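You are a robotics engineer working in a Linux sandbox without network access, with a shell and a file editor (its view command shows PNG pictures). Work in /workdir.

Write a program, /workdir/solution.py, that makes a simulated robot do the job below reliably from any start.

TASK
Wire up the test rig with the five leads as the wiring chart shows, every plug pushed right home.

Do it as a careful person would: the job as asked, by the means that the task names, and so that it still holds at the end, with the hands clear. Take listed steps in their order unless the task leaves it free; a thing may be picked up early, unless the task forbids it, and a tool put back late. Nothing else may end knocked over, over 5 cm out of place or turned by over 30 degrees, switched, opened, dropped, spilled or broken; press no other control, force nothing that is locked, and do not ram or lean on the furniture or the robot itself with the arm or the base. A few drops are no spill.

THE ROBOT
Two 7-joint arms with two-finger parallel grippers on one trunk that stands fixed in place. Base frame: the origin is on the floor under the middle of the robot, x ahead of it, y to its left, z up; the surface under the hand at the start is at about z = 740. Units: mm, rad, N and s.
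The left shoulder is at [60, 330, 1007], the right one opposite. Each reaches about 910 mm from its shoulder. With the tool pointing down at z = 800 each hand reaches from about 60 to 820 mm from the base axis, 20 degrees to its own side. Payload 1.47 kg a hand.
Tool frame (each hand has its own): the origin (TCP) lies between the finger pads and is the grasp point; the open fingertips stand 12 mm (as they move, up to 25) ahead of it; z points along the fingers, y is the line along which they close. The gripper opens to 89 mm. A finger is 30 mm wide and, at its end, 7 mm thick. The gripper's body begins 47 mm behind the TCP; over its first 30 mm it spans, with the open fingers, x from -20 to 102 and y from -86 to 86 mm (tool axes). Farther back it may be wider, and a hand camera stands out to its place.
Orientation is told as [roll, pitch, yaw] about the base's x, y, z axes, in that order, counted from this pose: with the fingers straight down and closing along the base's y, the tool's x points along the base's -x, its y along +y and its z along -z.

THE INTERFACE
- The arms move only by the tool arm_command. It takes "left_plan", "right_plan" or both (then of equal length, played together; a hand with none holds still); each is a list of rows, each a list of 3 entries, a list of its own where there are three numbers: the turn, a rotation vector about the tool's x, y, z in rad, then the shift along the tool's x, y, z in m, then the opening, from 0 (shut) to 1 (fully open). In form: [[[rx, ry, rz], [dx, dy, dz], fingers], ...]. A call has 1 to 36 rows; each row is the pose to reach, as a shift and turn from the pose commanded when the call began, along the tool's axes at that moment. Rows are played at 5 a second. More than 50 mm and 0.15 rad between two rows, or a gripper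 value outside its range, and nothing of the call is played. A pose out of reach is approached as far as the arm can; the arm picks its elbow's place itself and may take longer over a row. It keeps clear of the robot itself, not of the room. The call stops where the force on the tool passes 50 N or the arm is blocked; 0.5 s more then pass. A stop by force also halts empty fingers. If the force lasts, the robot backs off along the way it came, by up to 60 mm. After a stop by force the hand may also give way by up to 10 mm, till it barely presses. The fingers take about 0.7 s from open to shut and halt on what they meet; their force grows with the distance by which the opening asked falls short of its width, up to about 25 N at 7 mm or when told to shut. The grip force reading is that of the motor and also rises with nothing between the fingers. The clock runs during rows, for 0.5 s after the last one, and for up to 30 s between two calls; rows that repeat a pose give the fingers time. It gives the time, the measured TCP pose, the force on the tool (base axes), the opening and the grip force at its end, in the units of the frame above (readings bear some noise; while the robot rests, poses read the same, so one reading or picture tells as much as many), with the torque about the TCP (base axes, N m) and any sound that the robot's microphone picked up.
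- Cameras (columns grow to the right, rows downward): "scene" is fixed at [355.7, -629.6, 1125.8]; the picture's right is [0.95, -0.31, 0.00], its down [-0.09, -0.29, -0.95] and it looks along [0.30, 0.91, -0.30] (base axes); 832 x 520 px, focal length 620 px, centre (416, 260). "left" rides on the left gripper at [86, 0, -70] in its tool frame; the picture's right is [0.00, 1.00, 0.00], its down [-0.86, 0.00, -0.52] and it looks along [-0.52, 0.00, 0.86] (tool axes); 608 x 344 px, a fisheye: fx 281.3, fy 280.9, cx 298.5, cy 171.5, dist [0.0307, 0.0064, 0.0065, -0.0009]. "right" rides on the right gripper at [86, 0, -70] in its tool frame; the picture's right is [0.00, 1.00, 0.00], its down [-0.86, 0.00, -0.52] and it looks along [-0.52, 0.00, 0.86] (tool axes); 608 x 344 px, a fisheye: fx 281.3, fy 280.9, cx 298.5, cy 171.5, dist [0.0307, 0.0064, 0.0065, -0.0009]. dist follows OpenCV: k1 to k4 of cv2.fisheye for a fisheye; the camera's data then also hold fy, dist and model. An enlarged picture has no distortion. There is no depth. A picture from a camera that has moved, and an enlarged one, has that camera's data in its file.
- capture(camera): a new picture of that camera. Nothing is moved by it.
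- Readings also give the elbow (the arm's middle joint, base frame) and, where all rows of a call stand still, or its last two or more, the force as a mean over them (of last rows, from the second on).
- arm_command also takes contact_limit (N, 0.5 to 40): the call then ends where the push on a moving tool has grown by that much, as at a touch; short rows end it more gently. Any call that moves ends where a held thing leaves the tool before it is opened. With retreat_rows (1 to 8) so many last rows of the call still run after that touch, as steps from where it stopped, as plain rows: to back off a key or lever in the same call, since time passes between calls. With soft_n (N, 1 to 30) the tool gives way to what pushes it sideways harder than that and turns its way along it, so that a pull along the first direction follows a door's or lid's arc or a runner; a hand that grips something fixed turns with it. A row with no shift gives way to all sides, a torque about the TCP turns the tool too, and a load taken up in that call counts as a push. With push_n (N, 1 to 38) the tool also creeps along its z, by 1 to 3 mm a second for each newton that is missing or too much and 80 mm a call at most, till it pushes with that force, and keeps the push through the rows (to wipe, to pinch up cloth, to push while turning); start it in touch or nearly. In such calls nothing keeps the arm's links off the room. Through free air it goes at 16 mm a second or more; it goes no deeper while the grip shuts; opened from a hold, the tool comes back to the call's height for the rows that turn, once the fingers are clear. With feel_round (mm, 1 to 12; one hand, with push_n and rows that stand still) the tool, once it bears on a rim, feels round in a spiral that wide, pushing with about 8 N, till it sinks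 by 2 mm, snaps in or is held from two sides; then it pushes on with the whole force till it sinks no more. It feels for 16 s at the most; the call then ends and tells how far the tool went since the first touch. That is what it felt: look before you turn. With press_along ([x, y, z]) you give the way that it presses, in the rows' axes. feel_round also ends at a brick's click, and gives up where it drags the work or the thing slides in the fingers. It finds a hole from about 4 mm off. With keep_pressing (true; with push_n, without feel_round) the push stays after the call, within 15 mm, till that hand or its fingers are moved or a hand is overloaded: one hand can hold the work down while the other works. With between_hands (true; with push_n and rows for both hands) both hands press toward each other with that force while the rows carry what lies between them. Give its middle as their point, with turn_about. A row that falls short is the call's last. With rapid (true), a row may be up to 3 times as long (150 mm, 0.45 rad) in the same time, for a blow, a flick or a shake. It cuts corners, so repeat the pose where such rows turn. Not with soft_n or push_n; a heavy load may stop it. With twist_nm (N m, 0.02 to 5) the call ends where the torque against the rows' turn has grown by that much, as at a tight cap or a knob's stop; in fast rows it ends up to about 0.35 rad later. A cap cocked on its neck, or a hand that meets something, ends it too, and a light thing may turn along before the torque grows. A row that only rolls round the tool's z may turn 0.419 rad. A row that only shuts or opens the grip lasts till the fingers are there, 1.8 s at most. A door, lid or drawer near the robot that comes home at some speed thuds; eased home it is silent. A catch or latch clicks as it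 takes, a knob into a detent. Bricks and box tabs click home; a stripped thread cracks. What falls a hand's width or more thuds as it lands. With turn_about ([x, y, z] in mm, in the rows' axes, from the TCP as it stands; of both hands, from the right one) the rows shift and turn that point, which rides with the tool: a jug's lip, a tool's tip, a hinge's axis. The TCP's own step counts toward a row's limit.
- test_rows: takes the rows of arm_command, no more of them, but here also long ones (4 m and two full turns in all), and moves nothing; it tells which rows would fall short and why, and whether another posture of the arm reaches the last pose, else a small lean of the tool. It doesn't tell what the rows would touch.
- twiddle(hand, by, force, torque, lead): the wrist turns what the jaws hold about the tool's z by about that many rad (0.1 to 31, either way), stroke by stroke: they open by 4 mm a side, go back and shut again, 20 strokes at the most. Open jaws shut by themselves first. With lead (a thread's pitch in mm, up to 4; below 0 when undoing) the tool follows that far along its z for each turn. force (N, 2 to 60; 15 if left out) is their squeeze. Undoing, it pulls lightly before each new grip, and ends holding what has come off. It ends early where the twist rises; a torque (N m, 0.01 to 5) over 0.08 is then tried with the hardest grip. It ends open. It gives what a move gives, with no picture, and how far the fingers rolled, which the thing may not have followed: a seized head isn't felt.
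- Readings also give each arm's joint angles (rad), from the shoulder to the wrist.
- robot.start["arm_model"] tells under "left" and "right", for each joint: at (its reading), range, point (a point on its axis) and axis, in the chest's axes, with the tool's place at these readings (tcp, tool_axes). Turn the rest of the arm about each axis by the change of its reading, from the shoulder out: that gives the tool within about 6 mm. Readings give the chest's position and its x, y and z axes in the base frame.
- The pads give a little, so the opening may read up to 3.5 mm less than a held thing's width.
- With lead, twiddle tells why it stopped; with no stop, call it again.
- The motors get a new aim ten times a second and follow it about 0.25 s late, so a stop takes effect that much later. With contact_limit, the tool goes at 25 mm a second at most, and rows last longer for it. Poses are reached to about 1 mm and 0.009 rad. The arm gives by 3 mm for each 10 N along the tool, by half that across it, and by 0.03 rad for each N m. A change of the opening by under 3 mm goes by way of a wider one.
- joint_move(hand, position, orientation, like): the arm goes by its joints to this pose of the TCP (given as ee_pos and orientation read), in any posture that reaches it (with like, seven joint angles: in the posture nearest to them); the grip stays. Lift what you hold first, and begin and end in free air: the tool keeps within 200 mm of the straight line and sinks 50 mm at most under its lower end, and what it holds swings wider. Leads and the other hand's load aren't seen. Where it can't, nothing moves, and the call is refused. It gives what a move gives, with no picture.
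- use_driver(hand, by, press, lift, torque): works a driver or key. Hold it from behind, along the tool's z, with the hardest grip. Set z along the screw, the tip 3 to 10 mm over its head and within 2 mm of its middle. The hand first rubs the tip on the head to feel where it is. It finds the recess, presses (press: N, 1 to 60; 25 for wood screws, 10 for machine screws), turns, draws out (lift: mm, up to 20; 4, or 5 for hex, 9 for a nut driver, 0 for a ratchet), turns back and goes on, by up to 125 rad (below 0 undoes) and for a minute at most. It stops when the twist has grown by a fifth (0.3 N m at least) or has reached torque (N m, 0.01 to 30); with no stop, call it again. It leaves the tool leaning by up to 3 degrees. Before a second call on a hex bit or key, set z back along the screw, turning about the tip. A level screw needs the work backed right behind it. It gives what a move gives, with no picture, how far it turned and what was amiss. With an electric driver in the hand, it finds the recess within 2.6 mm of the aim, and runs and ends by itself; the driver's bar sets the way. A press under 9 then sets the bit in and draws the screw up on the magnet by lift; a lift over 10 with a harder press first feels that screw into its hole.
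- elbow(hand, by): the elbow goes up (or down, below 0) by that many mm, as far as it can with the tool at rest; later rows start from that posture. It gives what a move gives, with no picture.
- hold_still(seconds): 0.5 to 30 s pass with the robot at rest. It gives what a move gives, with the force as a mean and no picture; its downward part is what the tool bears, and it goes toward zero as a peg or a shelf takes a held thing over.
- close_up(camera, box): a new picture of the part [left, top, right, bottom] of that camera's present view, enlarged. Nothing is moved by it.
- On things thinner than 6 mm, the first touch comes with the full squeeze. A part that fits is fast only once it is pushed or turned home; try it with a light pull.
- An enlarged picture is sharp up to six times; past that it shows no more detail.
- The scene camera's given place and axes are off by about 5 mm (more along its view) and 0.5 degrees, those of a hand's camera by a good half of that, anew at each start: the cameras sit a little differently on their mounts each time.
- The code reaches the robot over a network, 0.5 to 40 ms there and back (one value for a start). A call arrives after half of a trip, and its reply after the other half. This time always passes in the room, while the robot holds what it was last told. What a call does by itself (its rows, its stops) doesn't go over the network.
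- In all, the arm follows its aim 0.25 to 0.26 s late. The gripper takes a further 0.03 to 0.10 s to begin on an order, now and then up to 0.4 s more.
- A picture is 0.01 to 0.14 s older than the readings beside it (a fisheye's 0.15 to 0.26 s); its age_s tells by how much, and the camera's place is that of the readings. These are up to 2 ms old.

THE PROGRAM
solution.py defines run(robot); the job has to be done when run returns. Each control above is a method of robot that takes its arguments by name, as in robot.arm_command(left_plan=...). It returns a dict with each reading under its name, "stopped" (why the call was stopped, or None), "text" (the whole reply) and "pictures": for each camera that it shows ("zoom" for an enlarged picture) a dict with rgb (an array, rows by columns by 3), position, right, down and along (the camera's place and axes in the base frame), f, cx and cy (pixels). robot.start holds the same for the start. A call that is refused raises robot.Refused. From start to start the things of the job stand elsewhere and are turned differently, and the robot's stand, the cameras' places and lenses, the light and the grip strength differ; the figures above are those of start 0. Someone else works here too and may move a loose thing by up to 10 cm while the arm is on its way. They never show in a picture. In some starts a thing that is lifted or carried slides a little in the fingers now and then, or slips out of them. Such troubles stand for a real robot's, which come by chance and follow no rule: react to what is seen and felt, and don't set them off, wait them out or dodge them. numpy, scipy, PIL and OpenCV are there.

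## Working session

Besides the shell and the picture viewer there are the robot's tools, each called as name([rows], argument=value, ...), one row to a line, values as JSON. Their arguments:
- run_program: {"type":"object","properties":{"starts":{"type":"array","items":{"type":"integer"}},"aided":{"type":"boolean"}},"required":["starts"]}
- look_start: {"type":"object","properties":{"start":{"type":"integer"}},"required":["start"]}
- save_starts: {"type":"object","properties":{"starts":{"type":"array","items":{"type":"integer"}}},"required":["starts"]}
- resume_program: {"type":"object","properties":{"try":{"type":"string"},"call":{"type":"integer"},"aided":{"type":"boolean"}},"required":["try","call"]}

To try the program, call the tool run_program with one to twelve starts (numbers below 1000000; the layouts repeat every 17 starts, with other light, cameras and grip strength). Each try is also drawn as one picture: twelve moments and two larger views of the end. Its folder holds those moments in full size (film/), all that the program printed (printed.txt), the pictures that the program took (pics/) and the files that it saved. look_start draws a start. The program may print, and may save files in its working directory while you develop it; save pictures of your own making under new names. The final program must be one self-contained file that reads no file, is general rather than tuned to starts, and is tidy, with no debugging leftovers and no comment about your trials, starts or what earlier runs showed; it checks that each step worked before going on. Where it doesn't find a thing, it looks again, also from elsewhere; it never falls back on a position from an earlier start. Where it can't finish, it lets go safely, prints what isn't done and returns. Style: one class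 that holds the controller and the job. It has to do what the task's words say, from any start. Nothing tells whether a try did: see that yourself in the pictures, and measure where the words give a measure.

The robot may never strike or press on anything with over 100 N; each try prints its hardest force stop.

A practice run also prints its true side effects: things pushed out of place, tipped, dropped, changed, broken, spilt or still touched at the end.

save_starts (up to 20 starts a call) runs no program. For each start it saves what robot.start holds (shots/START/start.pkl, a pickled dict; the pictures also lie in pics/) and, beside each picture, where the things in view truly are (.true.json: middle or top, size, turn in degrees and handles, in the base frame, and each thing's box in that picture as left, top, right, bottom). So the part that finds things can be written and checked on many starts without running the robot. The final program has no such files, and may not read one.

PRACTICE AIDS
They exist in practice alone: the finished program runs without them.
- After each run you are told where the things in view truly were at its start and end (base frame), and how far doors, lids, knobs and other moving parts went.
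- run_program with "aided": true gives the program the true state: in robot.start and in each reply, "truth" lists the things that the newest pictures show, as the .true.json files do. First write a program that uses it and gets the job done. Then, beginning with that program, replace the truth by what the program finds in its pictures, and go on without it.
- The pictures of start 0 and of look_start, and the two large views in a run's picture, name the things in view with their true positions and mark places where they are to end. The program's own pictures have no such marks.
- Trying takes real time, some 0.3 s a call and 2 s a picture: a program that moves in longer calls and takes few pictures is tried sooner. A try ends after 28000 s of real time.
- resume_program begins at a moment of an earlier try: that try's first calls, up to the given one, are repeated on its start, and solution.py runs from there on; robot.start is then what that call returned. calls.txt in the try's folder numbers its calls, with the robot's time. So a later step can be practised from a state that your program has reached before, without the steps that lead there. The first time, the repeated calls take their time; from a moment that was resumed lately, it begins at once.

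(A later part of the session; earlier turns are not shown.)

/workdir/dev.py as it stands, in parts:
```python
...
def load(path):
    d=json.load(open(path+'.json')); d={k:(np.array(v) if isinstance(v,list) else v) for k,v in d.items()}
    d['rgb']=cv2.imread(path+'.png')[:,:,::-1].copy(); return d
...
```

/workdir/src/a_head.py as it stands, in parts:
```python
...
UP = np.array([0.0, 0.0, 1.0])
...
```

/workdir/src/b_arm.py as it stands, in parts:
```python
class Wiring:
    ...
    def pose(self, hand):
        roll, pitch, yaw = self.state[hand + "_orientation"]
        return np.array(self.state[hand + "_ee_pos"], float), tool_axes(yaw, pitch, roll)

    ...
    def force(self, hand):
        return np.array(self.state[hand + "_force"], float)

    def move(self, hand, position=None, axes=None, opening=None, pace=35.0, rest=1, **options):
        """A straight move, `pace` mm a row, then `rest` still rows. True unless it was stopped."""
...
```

```bash
cd /workdir; cat src/c_rig.py src/dbg.py src/t_collect.py; cat dev.py
```

```text
    # ---------------------------------------------------------------- finding the rig

    @staticmethod
    def from_rig(rig, points):
        return np.asarray(points, float) @ axes_of(rig[3]).T + rig[:3]

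    @staticmethod
    def to_rig(rig, points):
        return (np.asarray(points, float) - rig[:3]) @ axes_of(rig[3])

    def spot_rig(self, view):
        """The rig's rough pose, from its red, green and purple modules; None if not in view."""
        red, green, blue = np.moveaxis(cv2.GaussianBlur(view["rgb"], (0, 0), 1.0) + 3, -1, 0)
        modules = [((red > 1.7 * green) & (red > 1.7 * blue), -170, -80),
                   ((green > 1.2 * red) & (green > 1.12 * blue), -524, -392),
                   ((blue > 1.3 * green) & (red > 1.08 * green), -586, -538)]

        def scores(poses):
            total = []
            for mask, low, high in modules:
                across = np.linspace(low + 4, high - 4, 5)
                on = [(x, y, z) for y in across for x, z in ((0, 10), (0, 20), (3, 56), (60, 56))]
                off = ([(-12, y, 0) for y in across] + [(85, y, 56) for y in across]
                       + [(x, y, 56) for x in (10, 30, 50) for y in (low - 8, high + 8)])
                local = np.array(on + off, float)
                cos, sin = np.cos(poses[:, 2:]), np.sin(poses[:, 2:])
                points = np.stack([poses[:, :1] + cos * local[:, 0] - sin * local[:, 1],
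                                   poses[:, 1:2] + sin * local[:, 0] + cos * local[:, 1],
                                   BENCH_Z + local[:, 2] + 0 * cos], axis=-1)
                pixels = project(view, points)
                hits = sample(mask.astype(np.float32), pixels) * inside(view, pixels)
                total.append(hits[:, :len(on)].mean(axis=1) - hits[:, len(on):].mean(axis=1))
            return np.mean(total, axis=0)

        best, span = np.array([630.0, 420.0, 0.0]), np.array([200.0, 180.0, 0.3])
        for counts in ((41, 37, 13), (15, 15, 15)):
            grid = [np.linspace(-1, 1, count) for count in counts]
            poses = best + span * np.array(list(itertools.product(*grid)))
            values = scores(poses)
            best, span = poses[values > values.max() - 0.02].mean(axis=0), np.array([14, 14, 0.06])
        return np.array([best[0], best[1], BENCH_Z, best[2]]) if values.max() > 0.45 else None

    def rim_image(self, view, rig, name, half, step):
        """The rig's face round a socket, seen square on, bright where it has the rim's colour."""
        y, kind = SOCKETS[name]
        across, up = np.meshgrid(np.arange(-half[0], half[0] + step / 2, step),
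                                 np.arange(-half[1], half[1] + step / 2, step))
        local = np.stack([0 * up, y + across, SOCKET_HEIGHT + up], axis=-1)
        patch = sample(view["rgb"], project(view, self.from_rig(rig, local)))
        red, green, blue = np.moveaxis(patch, -1, 0)
        return {"power": green - blue / 2, "motor": red - blue, "signal": patch.min(axis=-1)}[kind]

    def find_sockets(self, view, rig, reach, names=SOCKETS):
        """{name: pixel of its middle} of the sockets found within `reach` of their expected places."""
        step, matches = 0.25, {}
        for name in names:
            y, kind = SOCKETS[name]
            if inside(view, project(view, self.from_rig(rig, (0, y, SOCKET_HEIGHT))), 10):
                width, height = (2 * round(size / step / 2) + 1 for size in RIM[kind])
                ring = np.pad(np.pad(np.zeros((height - 22, width - 22)), 11, constant_values=1), 6)
                half = [reach + step * (size // 2) for size in ring.shape[::-1]]
                matches[name] = cv2.matchTemplate(self.rim_image(view, rig, name, half, step),
                                                  ring.astype(np.float32), cv2.TM_CCOEFF_NORMED)
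        if not matches:
            return {}
        near = np.ones((25, 25), np.uint8)
        together = sum(np.maximum(cv2.dilate(match, near), 0) ** 4 for match in matches.values())
        row, column = np.argwhere(together >= together.max() - 1e-6).mean(axis=0)
        found = {}
        for name, match in matches.items():
            rows, columns = np.indices(match.shape)
            match = np.where(np.hypot(rows - row, columns - column) < 30, match, 0)
            if match.max() > 0.72:
                up, across = np.array(np.unravel_index(match.argmax(), match.shape)) * step - reach
                shifted = np.r_[self.from_rig(rig, (0, across, up)), rig[3]]
                middle = self.rim_middle(view, shifted, name)
                if middle is not None:
                    found[name] = project(view, middle)
        return found

    def rim_middle(self, view, rig, name):
        """A socket's middle, from the four outer edges of its rim; None unless all are there."""
        y, kind = SOCKETS[name]
        size, step = np.array(RIM[kind]), 0.05
        half = np.round(size / 2 + 3)
        corners = [(0, y + a * (size[0] / 2 + 1), SOCKET_HEIGHT + b * (size[1] / 2 + 1))
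                   for a in (-1, 1) for b in (-1, 1)]
        if not inside(view, project(view, self.from_rig(rig, corners))).all():
            return None
        image = self.rim_image(view, rig, name, half, step)
        middle = []
        for axis in (0, 1):
            places = np.arange(image.shape[1 - axis]) * step - half[axis]
            band = np.abs(np.arange(image.shape[axis]) * step - half[1 - axis]) < 0.3 * size[1 - axis]
            slope = gaussian_filter1d(np.compress(band, image, axis).mean(axis=axis), 3, order=1)
            edges = []
            for side in (-1, 1):
                rise = np.where(np.abs(places - side * size[axis] / 2) < 1.5, -side * slope, 0)
                weight = np.maximum(rise - 0.4 * rise.max(), 0)
                if rise.max() <= 0:
                    return None
                edges.append(weight @ places / weight.sum())
            if abs(edges[1] - edges[0] - size[axis]) > 0.1 * size[axis]:
                return None
            middle.append(np.mean(edges))
        return self.from_rig(rig, (0, y + middle[0], SOCKET_HEIGHT + middle[1]))

    def adjust(self, hand, sightings, rough):
        """Fit the camera's mount error and the rig's pose to the sightings; the rms miss in mm."""
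        def misses(values):
            parts = [values[:3] / 3, values[3:6] / 0.01, (values[6:] - rough) / (20, 20, 0.5, 0.05)]
            for raw, found in sightings:
                view = remounted(raw, values[:6])
                points = self.from_rig(values[6:], [(0, SOCKETS[name][0], SOCKET_HEIGHT) for name in found])
                scale = np.linalg.norm(points - view["position"], axis=1)[:, None] / view["f"]
                parts.append(((project(view, points) - list(found.values())) * scale / 0.15).ravel())
            return np.concatenate(parts)

        fit = least_squares(misses, np.r_[self.mount[hand], self.rig[hand]], loss="soft_l1", f_scale=2.0,
                            x_scale=[1, 1, 1, 0.005, 0.005, 0.005, 1, 1, 1, 0.005])
        self.mount[hand], self.rig[hand] = fit.x[:6], fit.x[6:]
        return 0.15 * np.sqrt(np.mean(fit.fun[10:] ** 2))

    def calibrate(self, hand, rough):
        """Look at the sockets from several sides to learn where the rig and the camera truly are."""
        middle = {"left": -250, "right": -510}[hand]
        stances = [(0, 210, 0.0, -0.3), (-70, 150, -0.35, -0.05), (70, 150, 0.35, -0.05),
                   (0, 125, 0.0, -0.5), (130 if hand == "left" else 40, 190, 0.0, -0.2),
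                   (-30, 170, 0.2, -0.35), (30, 170, -0.2, -0.15)]
        self.rig[hand], sightings = rough, []
        for aside, distance, yaw, pitch in stances:
            rig = self.rig[hand]
            yaw *= -1 if hand == "left" else 1
            axes = tool_axes(rig[3] + yaw, pitch)
            target = self.from_rig(rig, (0, middle + aside, SOCKET_HEIGHT))
            position = target - axes @ (CAMERA_MOUNT + distance * np.array([-0.48, 0, 0.877]))
            position[2] = max(position[2], BENCH_Z + 120)
            try:
                view = self.look_from(hand, position, axes, (168, 40, 428, 300), MAX_OPENING)
            except Trouble:
                continue
            found = self.find_sockets(view, rig, 10 if sightings else 20)
            if len(found) >= 2:
                sightings.append((view["raw"], found))
                miss = self.adjust(hand, sightings, rough)
                if len(sightings) >= 5 and miss < 0.4:
                    return True
        return len(sightings) >= 3 and miss < 0.5

    def find_rig(self):
        for position, pitch in (((430, 180, 1100), -0.25), ((500, 120, 1120), -0.3), ((380, 240, 1080), -0.2)):
            view = self.look_from("left", np.array(position, float), tool_axes(0, pitch),
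                                  (60, 0, 540, 344), MAX_OPENING)
            rough = self.spot_rig(view)
            if rough is not None and self.calibrate("left", rough):
                self.wall = self.from_rig(self.rig["left"], (0, WALL_Y, 0))[1]
                return
        raise Trouble("the test rig was not found")


import pickle as _pk, time as _time
np.set_printoptions(precision=2, suppress=True, linewidth=170)
_LOG = []
_look, _move = Wiring.look, Wiring.move
def _look2(self, hand, box):
    import inspect
    v = _look(self, hand, box)
    tag = [f.function for f in inspect.stack()[1:5]]
    _LOG.append(dict(tag=tag, hand=hand, raw=dict(v["raw"], rgb=cv2.imencode('.png', v["rgb"].astype(np.uint8))[1]), mount=self.mount[hand].copy(), rig=self.rig.get(hand), t=self.state["t"], truth=getattr(self, 'last_truth', None), note=getattr(self, 'note', None)))
    with open('log.pkl', 'ab') as f: _pk.dump(_LOG[-1], f)
    print('   [look', len(_LOG) - 1, tag[0], tag[1], 't', self.state['t'], ']')
    return v
Wiring.look = _look2
class _Spy:
    def __init__(s, r): s.r = r; s.start = r.start; s.Refused = r.Refused; s.owner = None
    def __getattr__(s, n):
        f = getattr(s.r, n)
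        def g(**kw):
            out = f(**kw)
            if 'truth' in out and s.owner is not None and n == 'close_up': s.owner.last_truth = out['truth']
            if n != 'close_up':
                extra = [x for x in out['text'].split('\n') if not x.startswith(('t:', 'left_', 'right_', 'chest', 'left joints', 'right joints', 'stops so', 'hardest'))]
                if extra: print('      >', out.get('t'), n, extra)
            if n == 'joint_move': print('      jm', kw['hand'], np.array(kw['like']), np.array(out[kw['hand'] + '_joint angles']))
            return out
        return g

def run(robot):
    spy = _Spy(robot); w = Wiring(spy); spy.owner = w
    w.find_rig()
    print('left', w.rig['left'], w.mount['left'] * [1, 1, 1, 100, 100, 100])
    rig = w.rig['left']
    truth = {}
    for y in (-130, -450):
        w.note = 'survey'
        w.look_from('left', w.from_rig(rig, (-146, y, 282)), tool_axes(rig[3], 0.1), (158, 0, 438, 280), MAX_OPENING)
        for t in w.last_truth:
            if 'plug' in t['name']: truth[tuple(t['centre'])] = t
    w.note = None
    print(w.calibrate('right', rig))
    print('right', w.rig['right'], w.mount['right'] * [1, 1, 1, 100, 100, 100])
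    T = list(truth.values())
    C = np.array([t['centre'] for t in T])
    for colour, sock, nose, width in (('yellow', 'FUSE OUT', 12, 17), ('orange', 'MOTOR', 9, 20), ('white', 'DATA', 9, 16)):
        cands = [t for t in T if colour in t['name'] and 0 < t['centre'][1] < rig[1] - 30 and t['tilt'] == 90]
        cands.sort(key=lambda t: -np.sort(np.linalg.norm(C - t['centre'], axis=1))[1] + 0.2 * abs(t['centre'][1] - rig[1] - SOCKETS[sock][0]))
        if not cands: continue
        t = cands[0]
        yaw = np.radians(t['yaw'] + 90); ax = np.array([np.cos(yaw), np.sin(yaw), 0]); R = tool_axes(yaw, -0.04)
        front = np.array(t['centre']) + ax * (t['size'][2] / 2 - nose)
        G = front - 19 * ax - R[:, 2] * 20.6
        try:
            w.prepare('left', [(G + UP * 100, R), (G, R)])
            w.travel('left', G + UP * 100, R, opening=width + 12, rest=0)
            w.travel('left', G + UP * 35, rest=6)
            w.note = ('hover', t); w.look('left', (218, 100, 378, 260))
            if not w.move('left', G, pace=8, contact_limit=4): 
                w.move('left', G + UP * 60); continue
            w.move('left', opening=0, rest=2)
            print('closed', w.state['left_opening'], w.state['left_gripper_force'])
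            w.note = ('closed', t, w.pose('left'))
            w.travel('left', G + UP * 45, pace=15, rest=6)
            w.look('left', (246, 180, 350, 284))
            w.travel('left', G + UP * 0.5, pace=15); w.move('left', opening=width + 8, rest=2); w.travel('left', G + UP * 100)
        except Trouble as e:
            print('trouble', e)
import numpy as np, cv2, json, pickle
from scipy.spatial.transform import Rotation as Rot
R0=np.diag([-1.,1,-1])
def rot(rpy): return Rot.from_euler('xyz',rpy).as_matrix()@R0
def load(path):
    d=json.load(open(path+'.json')); d={k:(np.array(v) if isinstance(v,list) else v) for k,v in d.items()}
    d['rgb']=cv2.imread(path+'.png')[:,:,::-1].copy(); return d
def proj(c,P):
    P=np.asarray(P,float); M=np.array([c['right'],c['down'],c['along']]); q=(P-c['position'])@M.T
    if c.get('model')=='fisheye':
        r=np.hypot(q[...,0],q[...,1])+1e-9; th=np.arctan2(r,q[...,2]); k=c['dist']
        td=th*(1+k[0]*th**2+k[1]*th**4+k[2]*th**6+k[3]*th**8)
        return np.stack([c['cx']+c['f']*td*q[...,0]/r,c['cy']+c['fy']*td*q[...,1]/r],-1)
    return np.stack([c['cx']+c['f']*q[...,0]/q[...,2],c['cy']+c['f']*q[...,1]/q[...,2]],-1)
def ray(c,uv):
    uv=np.asarray(uv,float); M=np.array([c['right'],c['down'],c['along']])
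    x=(uv[...,0]-c['cx'])/c['f']; y=(uv[...,1]-c['cy'])/c.get('fy',c['f'])
    if c.get('model')=='fisheye':
        td=np.hypot(x,y)+1e-12; th=td.copy(); k=c['dist']
        for _ in range(10): th=td/(1+k[0]*th**2+k[1]*th**4+k[2]*th**6+k[3]*th**8)
        q=np.stack([np.sin(th)*x/td,np.sin(th)*y/td,np.cos(th)],-1)
    else:
        q=np.stack([x,y,np.ones_like(x)],-1); q/=np.linalg.norm(q,axis=-1,keepdims=True)
    return q@M
def onz(c,uv,z):
    r=ray(c,uv); return c['position']+r*((z-c['position'][2])/r[...,2])[...,None]
def ortho(c,z,xr,yr,s=1.0):
    xs=np.arange(xr[1],xr[0],-s); ys=np.arange(yr[1],yr[0],-s)
    P=np.stack([*np.meshgrid(xs,ys,indexing='ij'),np.full((len(xs),len(ys)),z)],-1)
    uv=proj(c,P).astype(np.float32)
    return cv2.remap(c['rgb'],uv[...,0],uv[...,1],cv2.INTER_CUBIC)
def save(p,im): cv2.imwrite(p,np.ascontiguousarray(im[:,:,::-1]))
class Arm:
    def __init__(s,m):
        s.at=np.array(m['at']); s.P=np.array(m['point'])+[0,0,1007]; s.A=np.array(m['axis']); s.A/=np.linalg.norm(s.A,axis=1,keepdims=True)
        s.tcp=np.array(m['tcp'])+[0,0,1007]; s.R=np.array(m['tool_axes']).T; s.rng=np.array(m['range'])
    def fk(s,q):
        R=np.eye(3); t=np.zeros(3); pts=[];ax=[]
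        for i in range(7):
            pts.append(R@s.P[i]+t); ax.append(R@s.A[i])
            Ri=Rot.from_rotvec(s.A[i]*(q[i]-s.at[i])).as_matrix()
            t=t+R@(s.P[i]-Ri@s.P[i]); R=R@Ri
        return R@s.tcp+t,R@s.R,np.array(pts),np.array(ax)
    def ik(s,p,R,q0,ey=None):
        from scipy.optimize import least_squares
        def f(q):
            a,b,pts,ax=s.fk(q)
            r=[*(a-p),*(300*Rot.from_matrix(b@R.T).as_rotvec()),*(0.01*(q-q0))]
            if ey is not None: r.append(0.02*(pts[3,1]-ey))
            return r
        o=least_squares(f,q0,bounds=(s.rng[:,0],s.rng[:,1]))
        return o.x,np.linalg.norm(o.fun[:6])
def face(c,x,yr,zr,s):
    zs=np.arange(zr[1],zr[0],-s); ys=np.arange(yr[1],yr[0],-s)
    Z,Y=np.meshgrid(zs,ys,indexing='ij')
    uv=proj(c,np.stack([np.full_like(Z,x),Y,Z],-1)).astype(np.float32)
    return cv2.remap(c['rgb'],uv[...,0],uv[...,1],cv2.INTER_CUBIC)
```

View /workdir/start0/pics/000_scene.png

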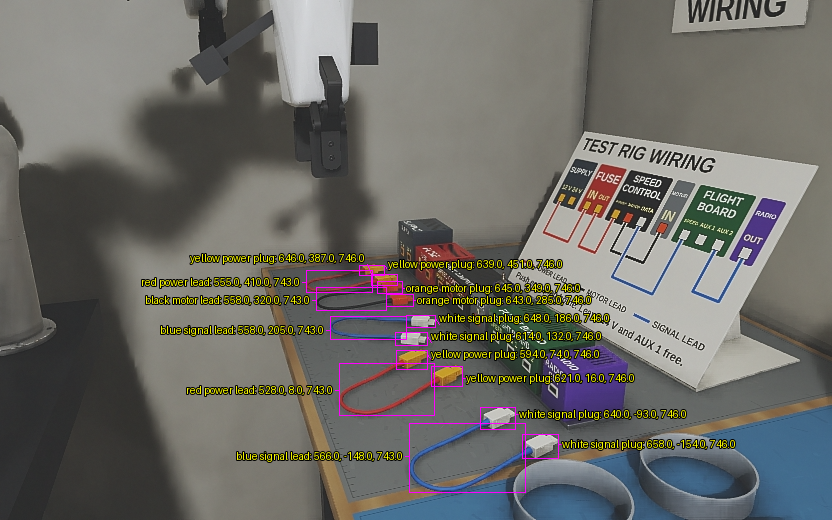

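run_program(starts=[0,5], aided=true)

```text
start 0: the program ran to its end; ended at 149 s after 80 calls; force stops 0; side effects: none; picture: runs/008_start0/film.png
truly, at the start (base frame, mm): red power lead middle [555.0, 410.0, 743.0]; yellow power plug middle [639.0, 451.0, 746.0], turned -84.0 degrees; yellow power plug middle [646.0, 387.0, 746.0], turned -84.0 degrees; red power lead middle [528.0, 8.0, 743.0]; yellow power plug middle [594.0, 74.0, 746.0], turned -65.0 degrees; yellow power plug middle [621.0, 16.0, 746.0], turned -65.0 degrees; black motor lead middle [558.0, 320.0, 743.0]; orange motor plug middle [645.0, 349.0, 746.0], turned -92.0 degrees; orange motor plug middle [643.0, 285.0, 746.0], turned -92.0 degrees; blue signal lead middle [558.0, 205.0, 743.0]; white signal plug middle [648.0, 186.0, 746.0], turned -122.0 degrees; white signal plug middle [614.0, 132.0, 746.0], turned -122.0 degrees; blue signal lead middle [566.0, -148.0, 743.0]; white signal plug middle [640.0, -93.0, 746.0], turned -73.0 degrees; white signal plug middle [658.0, -154.0, 746.0], turned -73.0 degrees; flight controller middle [518.0, -260.0, 744.0], turned 0.0 degrees
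truly, at the end (base frame, mm): red power lead middle [555.0, 410.0, 743.0]; yellow power plug middle [639.0, 451.0, 746.0], turned -84.0 degrees; yellow power plug middle [646.0, 387.0, 746.0], turned -84.0 degrees; red power lead middle [528.0, 8.0, 743.0]; yellow power plug middle [594.0, 74.0, 746.0], turned -65.0 degrees; yellow power plug middle [621.0, 16.0, 746.0], turned -65.0 degrees; black motor lead middle [559.0, 318.0, 743.0]; orange motor plug middle [646.0, 349.0, 746.0], turned -91.0 degrees; orange motor plug middle [643.0, 285.0, 746.0], turned -92.0 degrees; blue signal lead middle [557.0, 205.0, 743.0]; white signal plug middle [646.0, 187.0, 746.0], turned -122.0 degrees; white signal plug middle [614.0, 132.0, 746.0], turned -122.0 degrees; blue signal lead middle [566.0, -148.0, 743.0]; white signal plug middle [640.0, -93.0, 746.0], turned -73.0 degrees; white signal plug middle [658.0, -154.0, 746.0], turned -73.0 degrees; wiring chart middle [966.0, 108.0, 873.0], turned -84.0 degrees
      jm left [ 1.71  1.09 -2.09  2.04  0.9   1.76  2.61] [ 1.7   1.1  -2.1   2.04  0.91  1.77  2.6 ]
   [look 0 look_from find_rig t 11.9 ]
   [look 1 look_from calibrate t 16.2 ]
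      jm left [ 0.25 -0.26  0.    2.13  0.    1.27 -2.89] [ 0.28 -0.26 -0.02  2.13 -0.01  1.27 -2.89]
   [look 2 look_from calibrate t 29.9 ]
      jm left [ 2.06  0.65 -2.1   2.09  0.55  1.44  2.91] [ 2.    0.7  -2.08  2.09  0.6   1.47  2.86]
   [look 3 look_from calibrate t 47.4 ]
   [look 4 look_from calibrate t 51.0 ]
   [look 5 look_from calibrate t 54.5 ]
left [701.02 460.09 740.04  -0.  ] [-0.08  1.18 -1.76  1.04  0.18  0.03]
   [look 6 look_from run t 58.4 ]
      jm left [ 0.25 -0.26  0.    2.13  0.    1.27 -2.89] [ 0.27 -0.25 -0.02  2.12 -0.    1.27 -2.89]
   [look 7 look_from run t 70.5 ]
      jm right [ 0.42 -0.17  0.02  2.04  0.    1.27 -2.71] [ 0.42 -0.17  0.01  2.04  0.    1.27 -2.71]
   [look 8 look_from calibrate t 80.0 ]
   [look 9 look_from calibrate t 82.8 ]
   [look 10 look_from calibrate t 86.5 ]
   [look 11 look_from calibrate t 89.7 ]
   [look 12 look_from calibrate t 92.9 ]
   [look 13 look_from calibrate t 97.9 ]
True
right [701.23 463.67 739.95  -0.  ] [ 4.84 -1.82  2.21 -1.59  0.59  0.23]
      jm left [ 1.71  1.09 -2.09  2.04  0.9   1.76  2.61] [ 1.7   1.1  -2.1   2.04  0.91  1.76  2.61]
   [look 14 run <module> t 117.5 ]
      > 119.7 arm_command ["stopped in row 6 (left hand): the force on the tool changed by as much as was asked; the commanded pose now lies on the row's line, as far along as the tool got"]
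   [look 15 run <module> t 125.0 ]
closed 20.0 24.9
   [look 16 run <module> t 130.8 ]
   [look 17 run <module> t 139.1 ]
closed 16.0 24.7
   [look 18 run <module> t 144.9 ]

start 5: the program ran to its end; ended at 146 s after 79 calls; force stops 0; side effects: none; picture: runs/008_start5/film.png
truly, at the start (base frame, mm): red power lead middle [371.0, 327.0, 744.0]; yellow power plug middle [456.0, 367.0, 746.0], turned -85.0 degrees; yellow power plug middle [461.0, 302.0, 747.0], turned -85.0 degrees; red power lead middle [470.0, 83.0, 748.0]; yellow power plug middle [562.0, 105.0, 746.0], turned -104.0 degrees; yellow power plug middle [547.0, 43.0, 747.0], turned -103.0 degrees; black motor lead middle [454.0, 310.0, 743.0]; orange motor plug middle [541.0, 339.0, 746.0], turned -92.0 degrees; orange motor plug middle [539.0, 275.0, 746.0], turned -92.0 degrees; blue signal lead middle [394.0, 165.0, 743.0]; white signal plug middle [476.0, 206.0, 746.0], turned -84.0 degrees; white signal plug middle [483.0, 142.0, 746.0], turned -84.0 degrees; blue signal lead middle [383.0, 65.0, 743.0]; white signal plug middle [474.0, 56.0, 746.0], turned -117.0 degrees; white signal plug middle [446.0, -2.0, 746.0], turned -116.0 degrees; propeller duct middle [530.0, -253.0, 753.0], turned -90.0 degrees
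truly, at the end (base frame, mm): red power lead middle [370.0, 327.0, 744.0]; yellow power plug middle [456.0, 367.0, 746.0], turned -85.0 degrees; yellow power plug middle [460.0, 302.0, 747.0], turned -86.0 degrees; red power lead middle [470.0, 83.0, 748.0]; yellow power plug middle [562.0, 105.0, 746.0], turned -103.0 degrees; yellow power plug middle [547.0, 43.0, 746.0], turned -103.0 degrees; black motor lead middle [454.0, 309.0, 743.0]; orange motor plug middle [541.0, 339.0, 746.0], turned -93.0 degrees; orange motor plug middle [538.0, 276.0, 746.0], turned -91.0 degrees; blue signal lead middle [394.0, 165.0, 743.0]; white signal plug middle [476.0, 206.0, 746.0], turned -84.0 degrees; white signal plug middle [483.0, 142.0, 746.0], turned -84.0 degrees; blue signal lead middle [383.0, 65.0, 743.0]; white signal plug middle [474.0, 56.0, 746.0], turned -117.0 degrees; white signal plug middle [446.0, -2.0, 746.0], turned -116.0 degrees; drone camera middle [415.0, -410.0, 751.0], turned 180.0 degrees
      jm left [ 1.71  1.09 -2.09  2.04  0.9   1.76  2.61] [ 1.71  1.09 -2.1   2.04  0.9   1.76  2.61]
   [look 0 look_from find_rig t 11.6 ]
   [look 1 look_from calibrate t 15.5 ]
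      jm left [ 0.25 -0.26  0.    2.13  0.    1.27 -2.89] [ 0.27 -0.26 -0.02  2.12 -0.01  1.28 -2.88]
   [look 2 look_from calibrate t 28.4 ]
      jm left [ 2.06  0.65 -2.1   2.09  0.55  1.44  2.91] [ 2.    0.71 -2.08  2.09  0.6   1.48  2.86]
   [look 3 look_from calibrate t 42.1 ]
   [look 4 look_from calibrate t 45.9 ]
   [look 5 look_from calibrate t 49.3 ]
left [600.38 460.32 740.27  -0.  ] [ 1.02 -2.15 -5.41  0.41 -0.31  0.  ]
   [look 6 look_from run t 53.2 ]
      jm left [ 0.25 -0.26  0.    2.13  0.    1.27 -2.89] [ 0.29 -0.26 -0.03  2.13 -0.    1.27 -2.89]
   [look 7 look_from run t 64.9 ]
      jm right [ 0.42 -0.17  0.02  2.04  0.    1.27 -2.71] [ 0.43 -0.17  0.    2.04  0.    1.27 -2.71]
   [look 8 look_from calibrate t 74.7 ]
   [look 9 look_from calibrate t 77.5 ]
   [look 10 look_from calibrate t 81.2 ]
   [look 11 look_from calibrate t 84.9 ]
   [look 12 look_from calibrate t 88.3 ]
   [look 13 look_from calibrate t 91.6 ]
True
right [600.25 461.34 740.38  -0.  ] [-0.19 -0.94 -1.65  0.44  0.01 -0.43]
      jm left [ 2.06  0.65 -2.1   2.09  0.55  1.44  2.91] [ 2.    0.7  -2.09  2.09  0.6   1.47  2.85]
   [look 14 run <module> t 109.3 ]
      > 111.6 arm_command ["stopped in row 6 (left hand): the force on the tool changed by as much as was asked; the commanded pose now lies on the row's line, as far along as the tool got"]
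   [look 15 run <module> t 117.4 ]
closed 20.0 28.2
   [look 16 run <module> t 123.6 ]
      jm left [ 0.25 -0.26  0.    2.13  0.    1.27 -2.89] [ 0.28 -0.26 -0.02  2.13 -0.01  1.27 -2.88]
   [look 17 run <module> t 142.2 ]
      > 144.5 arm_command ["stopped in row 6 (left hand): the force on the tool changed by as much as was asked; the commanded pose now lies on the row's line, as far along as the tool got"]
```

```bash
cd /workdir; cat > lg.py <<'E'
import pickle, cv2, numpy as np, sys
sys.path.insert(0,'/workdir')
def read(path):
    out=[]
    with open(path+'/log.pkl','rb') as f:
        while True:
            try: d=pickle.load(f)
            except EOFError: break
            if 'raw' in d: d['raw']['rgb']=cv2.imdecode(d['raw']['rgb'],1).astype(np.float32)
            out.append(d)
    return out
def save(p,im): cv2.imwrite(p,np.ascontiguousarray(np.clip(im,0,255).astype(np.uint8)[:,:,::-1]))
def montage(ims,n,size=None):
    ims=[np.clip(i,0,255).astype(np.uint8) for i in ims]
    if size: ims=[cv2.resize(i,size,interpolation=cv2.INTER_AREA) for i in ims]
    h=max(i.shape[0] for i in ims); w=max(i.shape[1] for i in ims)
    out=np.zeros((h*((len(ims)+n-1)//n),w*n,3),np.uint8)
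    for k,i in enumerate(ims): out[k//n*h:k//n*h+i.shape[0],k%n*w:k%n*w+i.shape[1]]=i
    return out
E
python -c "
from lg import *
L=read('runs/008_start0')
save('tmp/a.png',montage([L[i]['raw']['rgb'] for i in (6,7,14,15,16,18)],3))
print(L[6]['truth'][:4])
"; cat runs/008_start0/calls.txt | sed -n 45,70p | cut -c1-200
```

```text
[{'name': 'red power lead', 'centre': [555.0, 410.0, 743.0], 'corners': [[620.0, 385.0, 746.0], [613.0, 448.0, 746.0], [515.0, 430.0, 742.0], [516.0, 385.0, 742.0]], 'top_z': 746.0}, {'name': 'yellow power plug', 'centre': [639.0, 451.0, 746.0], 'size': [17.0, 13.0, 39.0], 'yaw': -84.0, 'tilt': 90, 'foot_top_z': [740.0, 753.0]}, {'name': 'yellow power plug', 'centre': [646.0, 387.0, 746.0], 'size': [17.0, 13.0, 39.0], 'yaw': -84.0, 'tilt': 90, 'foot_top_z': [740.0, 753.0]}, {'name': 'red power lead', 'centre': [528.0, 8.0, 743.0], 'corners': [[597.0, 5.0, 746.0], [570.0, 63.0, 746.0], [483.0, 14.0, 742.0], [499.0, -29.0, 742.0]], 'top_z': 746.0}]
45 92.9 s arm_command
46 92.9 s close_up
47 94.6 s arm_command
48 97.9 s arm_command
49 97.9 s close_up
50 99.0 s arm_command
51 103.3 s arm_command
52 104.8 s arm_command
53 111.6 s joint_move
54 114.7 s arm_command
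55 117.5 s arm_command
56 117.5 s close_up
57 119.7 s arm_command
58 120.8 s arm_command
59 121.8 s arm_command
60 122.9 s arm_command
61 125.0 s arm_command
62 125.0 s close_up
63 127.2 s arm_command
64 128.5 s arm_command
65 130.8 s arm_command
66 130.8 s close_up
67 132.1 s arm_command
68 133.4 s arm_command
69 134.8 s arm_command
70 135.5 s arm_command
```

View /workdir/tmp/a.png

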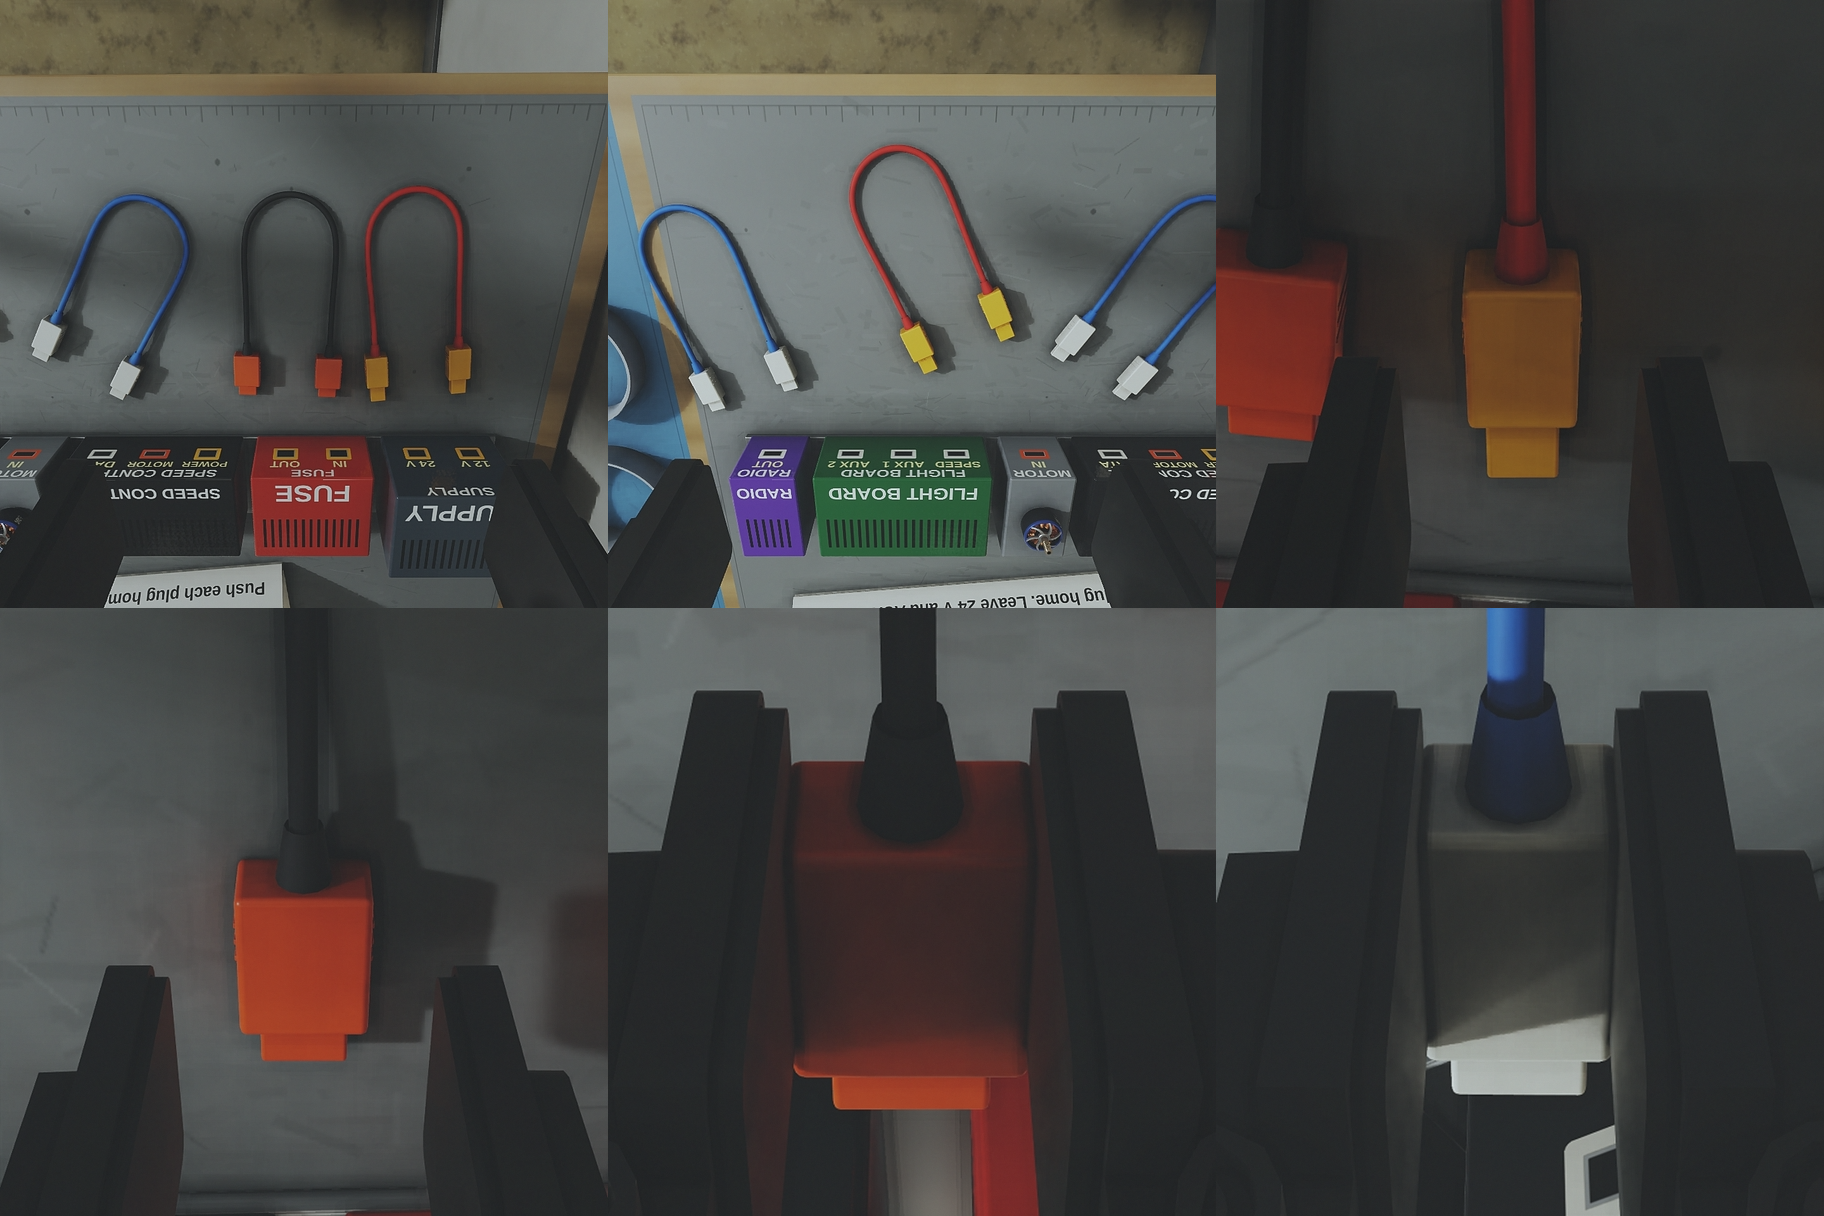

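```bash
cd /workdir; sed -i 's/R\[:, 2\] \* 20.6/R[:, 2] * 21.6/' src/t_collect.py; python - <<'E'
s=open('src/t_collect.py').read()
s=s.replace("""            if not w.move('left', G, pace=8, contact_limit=4): 
                w.move('left', G + UP * 60); continue
""","""            if not w.move('left', G, pace=8, contact_limit=4):
                print('touch', w.pose('left')[0] - G, w.force('left'))
                if w.pose('left')[0][2] > G[2] + 2.5:
                    w.move('left', G + UP * 60); continue
""")
open('src/t_collect.py','w').write(s)
E
cat src/a_head.py src/b_arm.py src/c_rig.py src/dbg.py src/t_collect.py > solution.py
```

```text
(no output)
```

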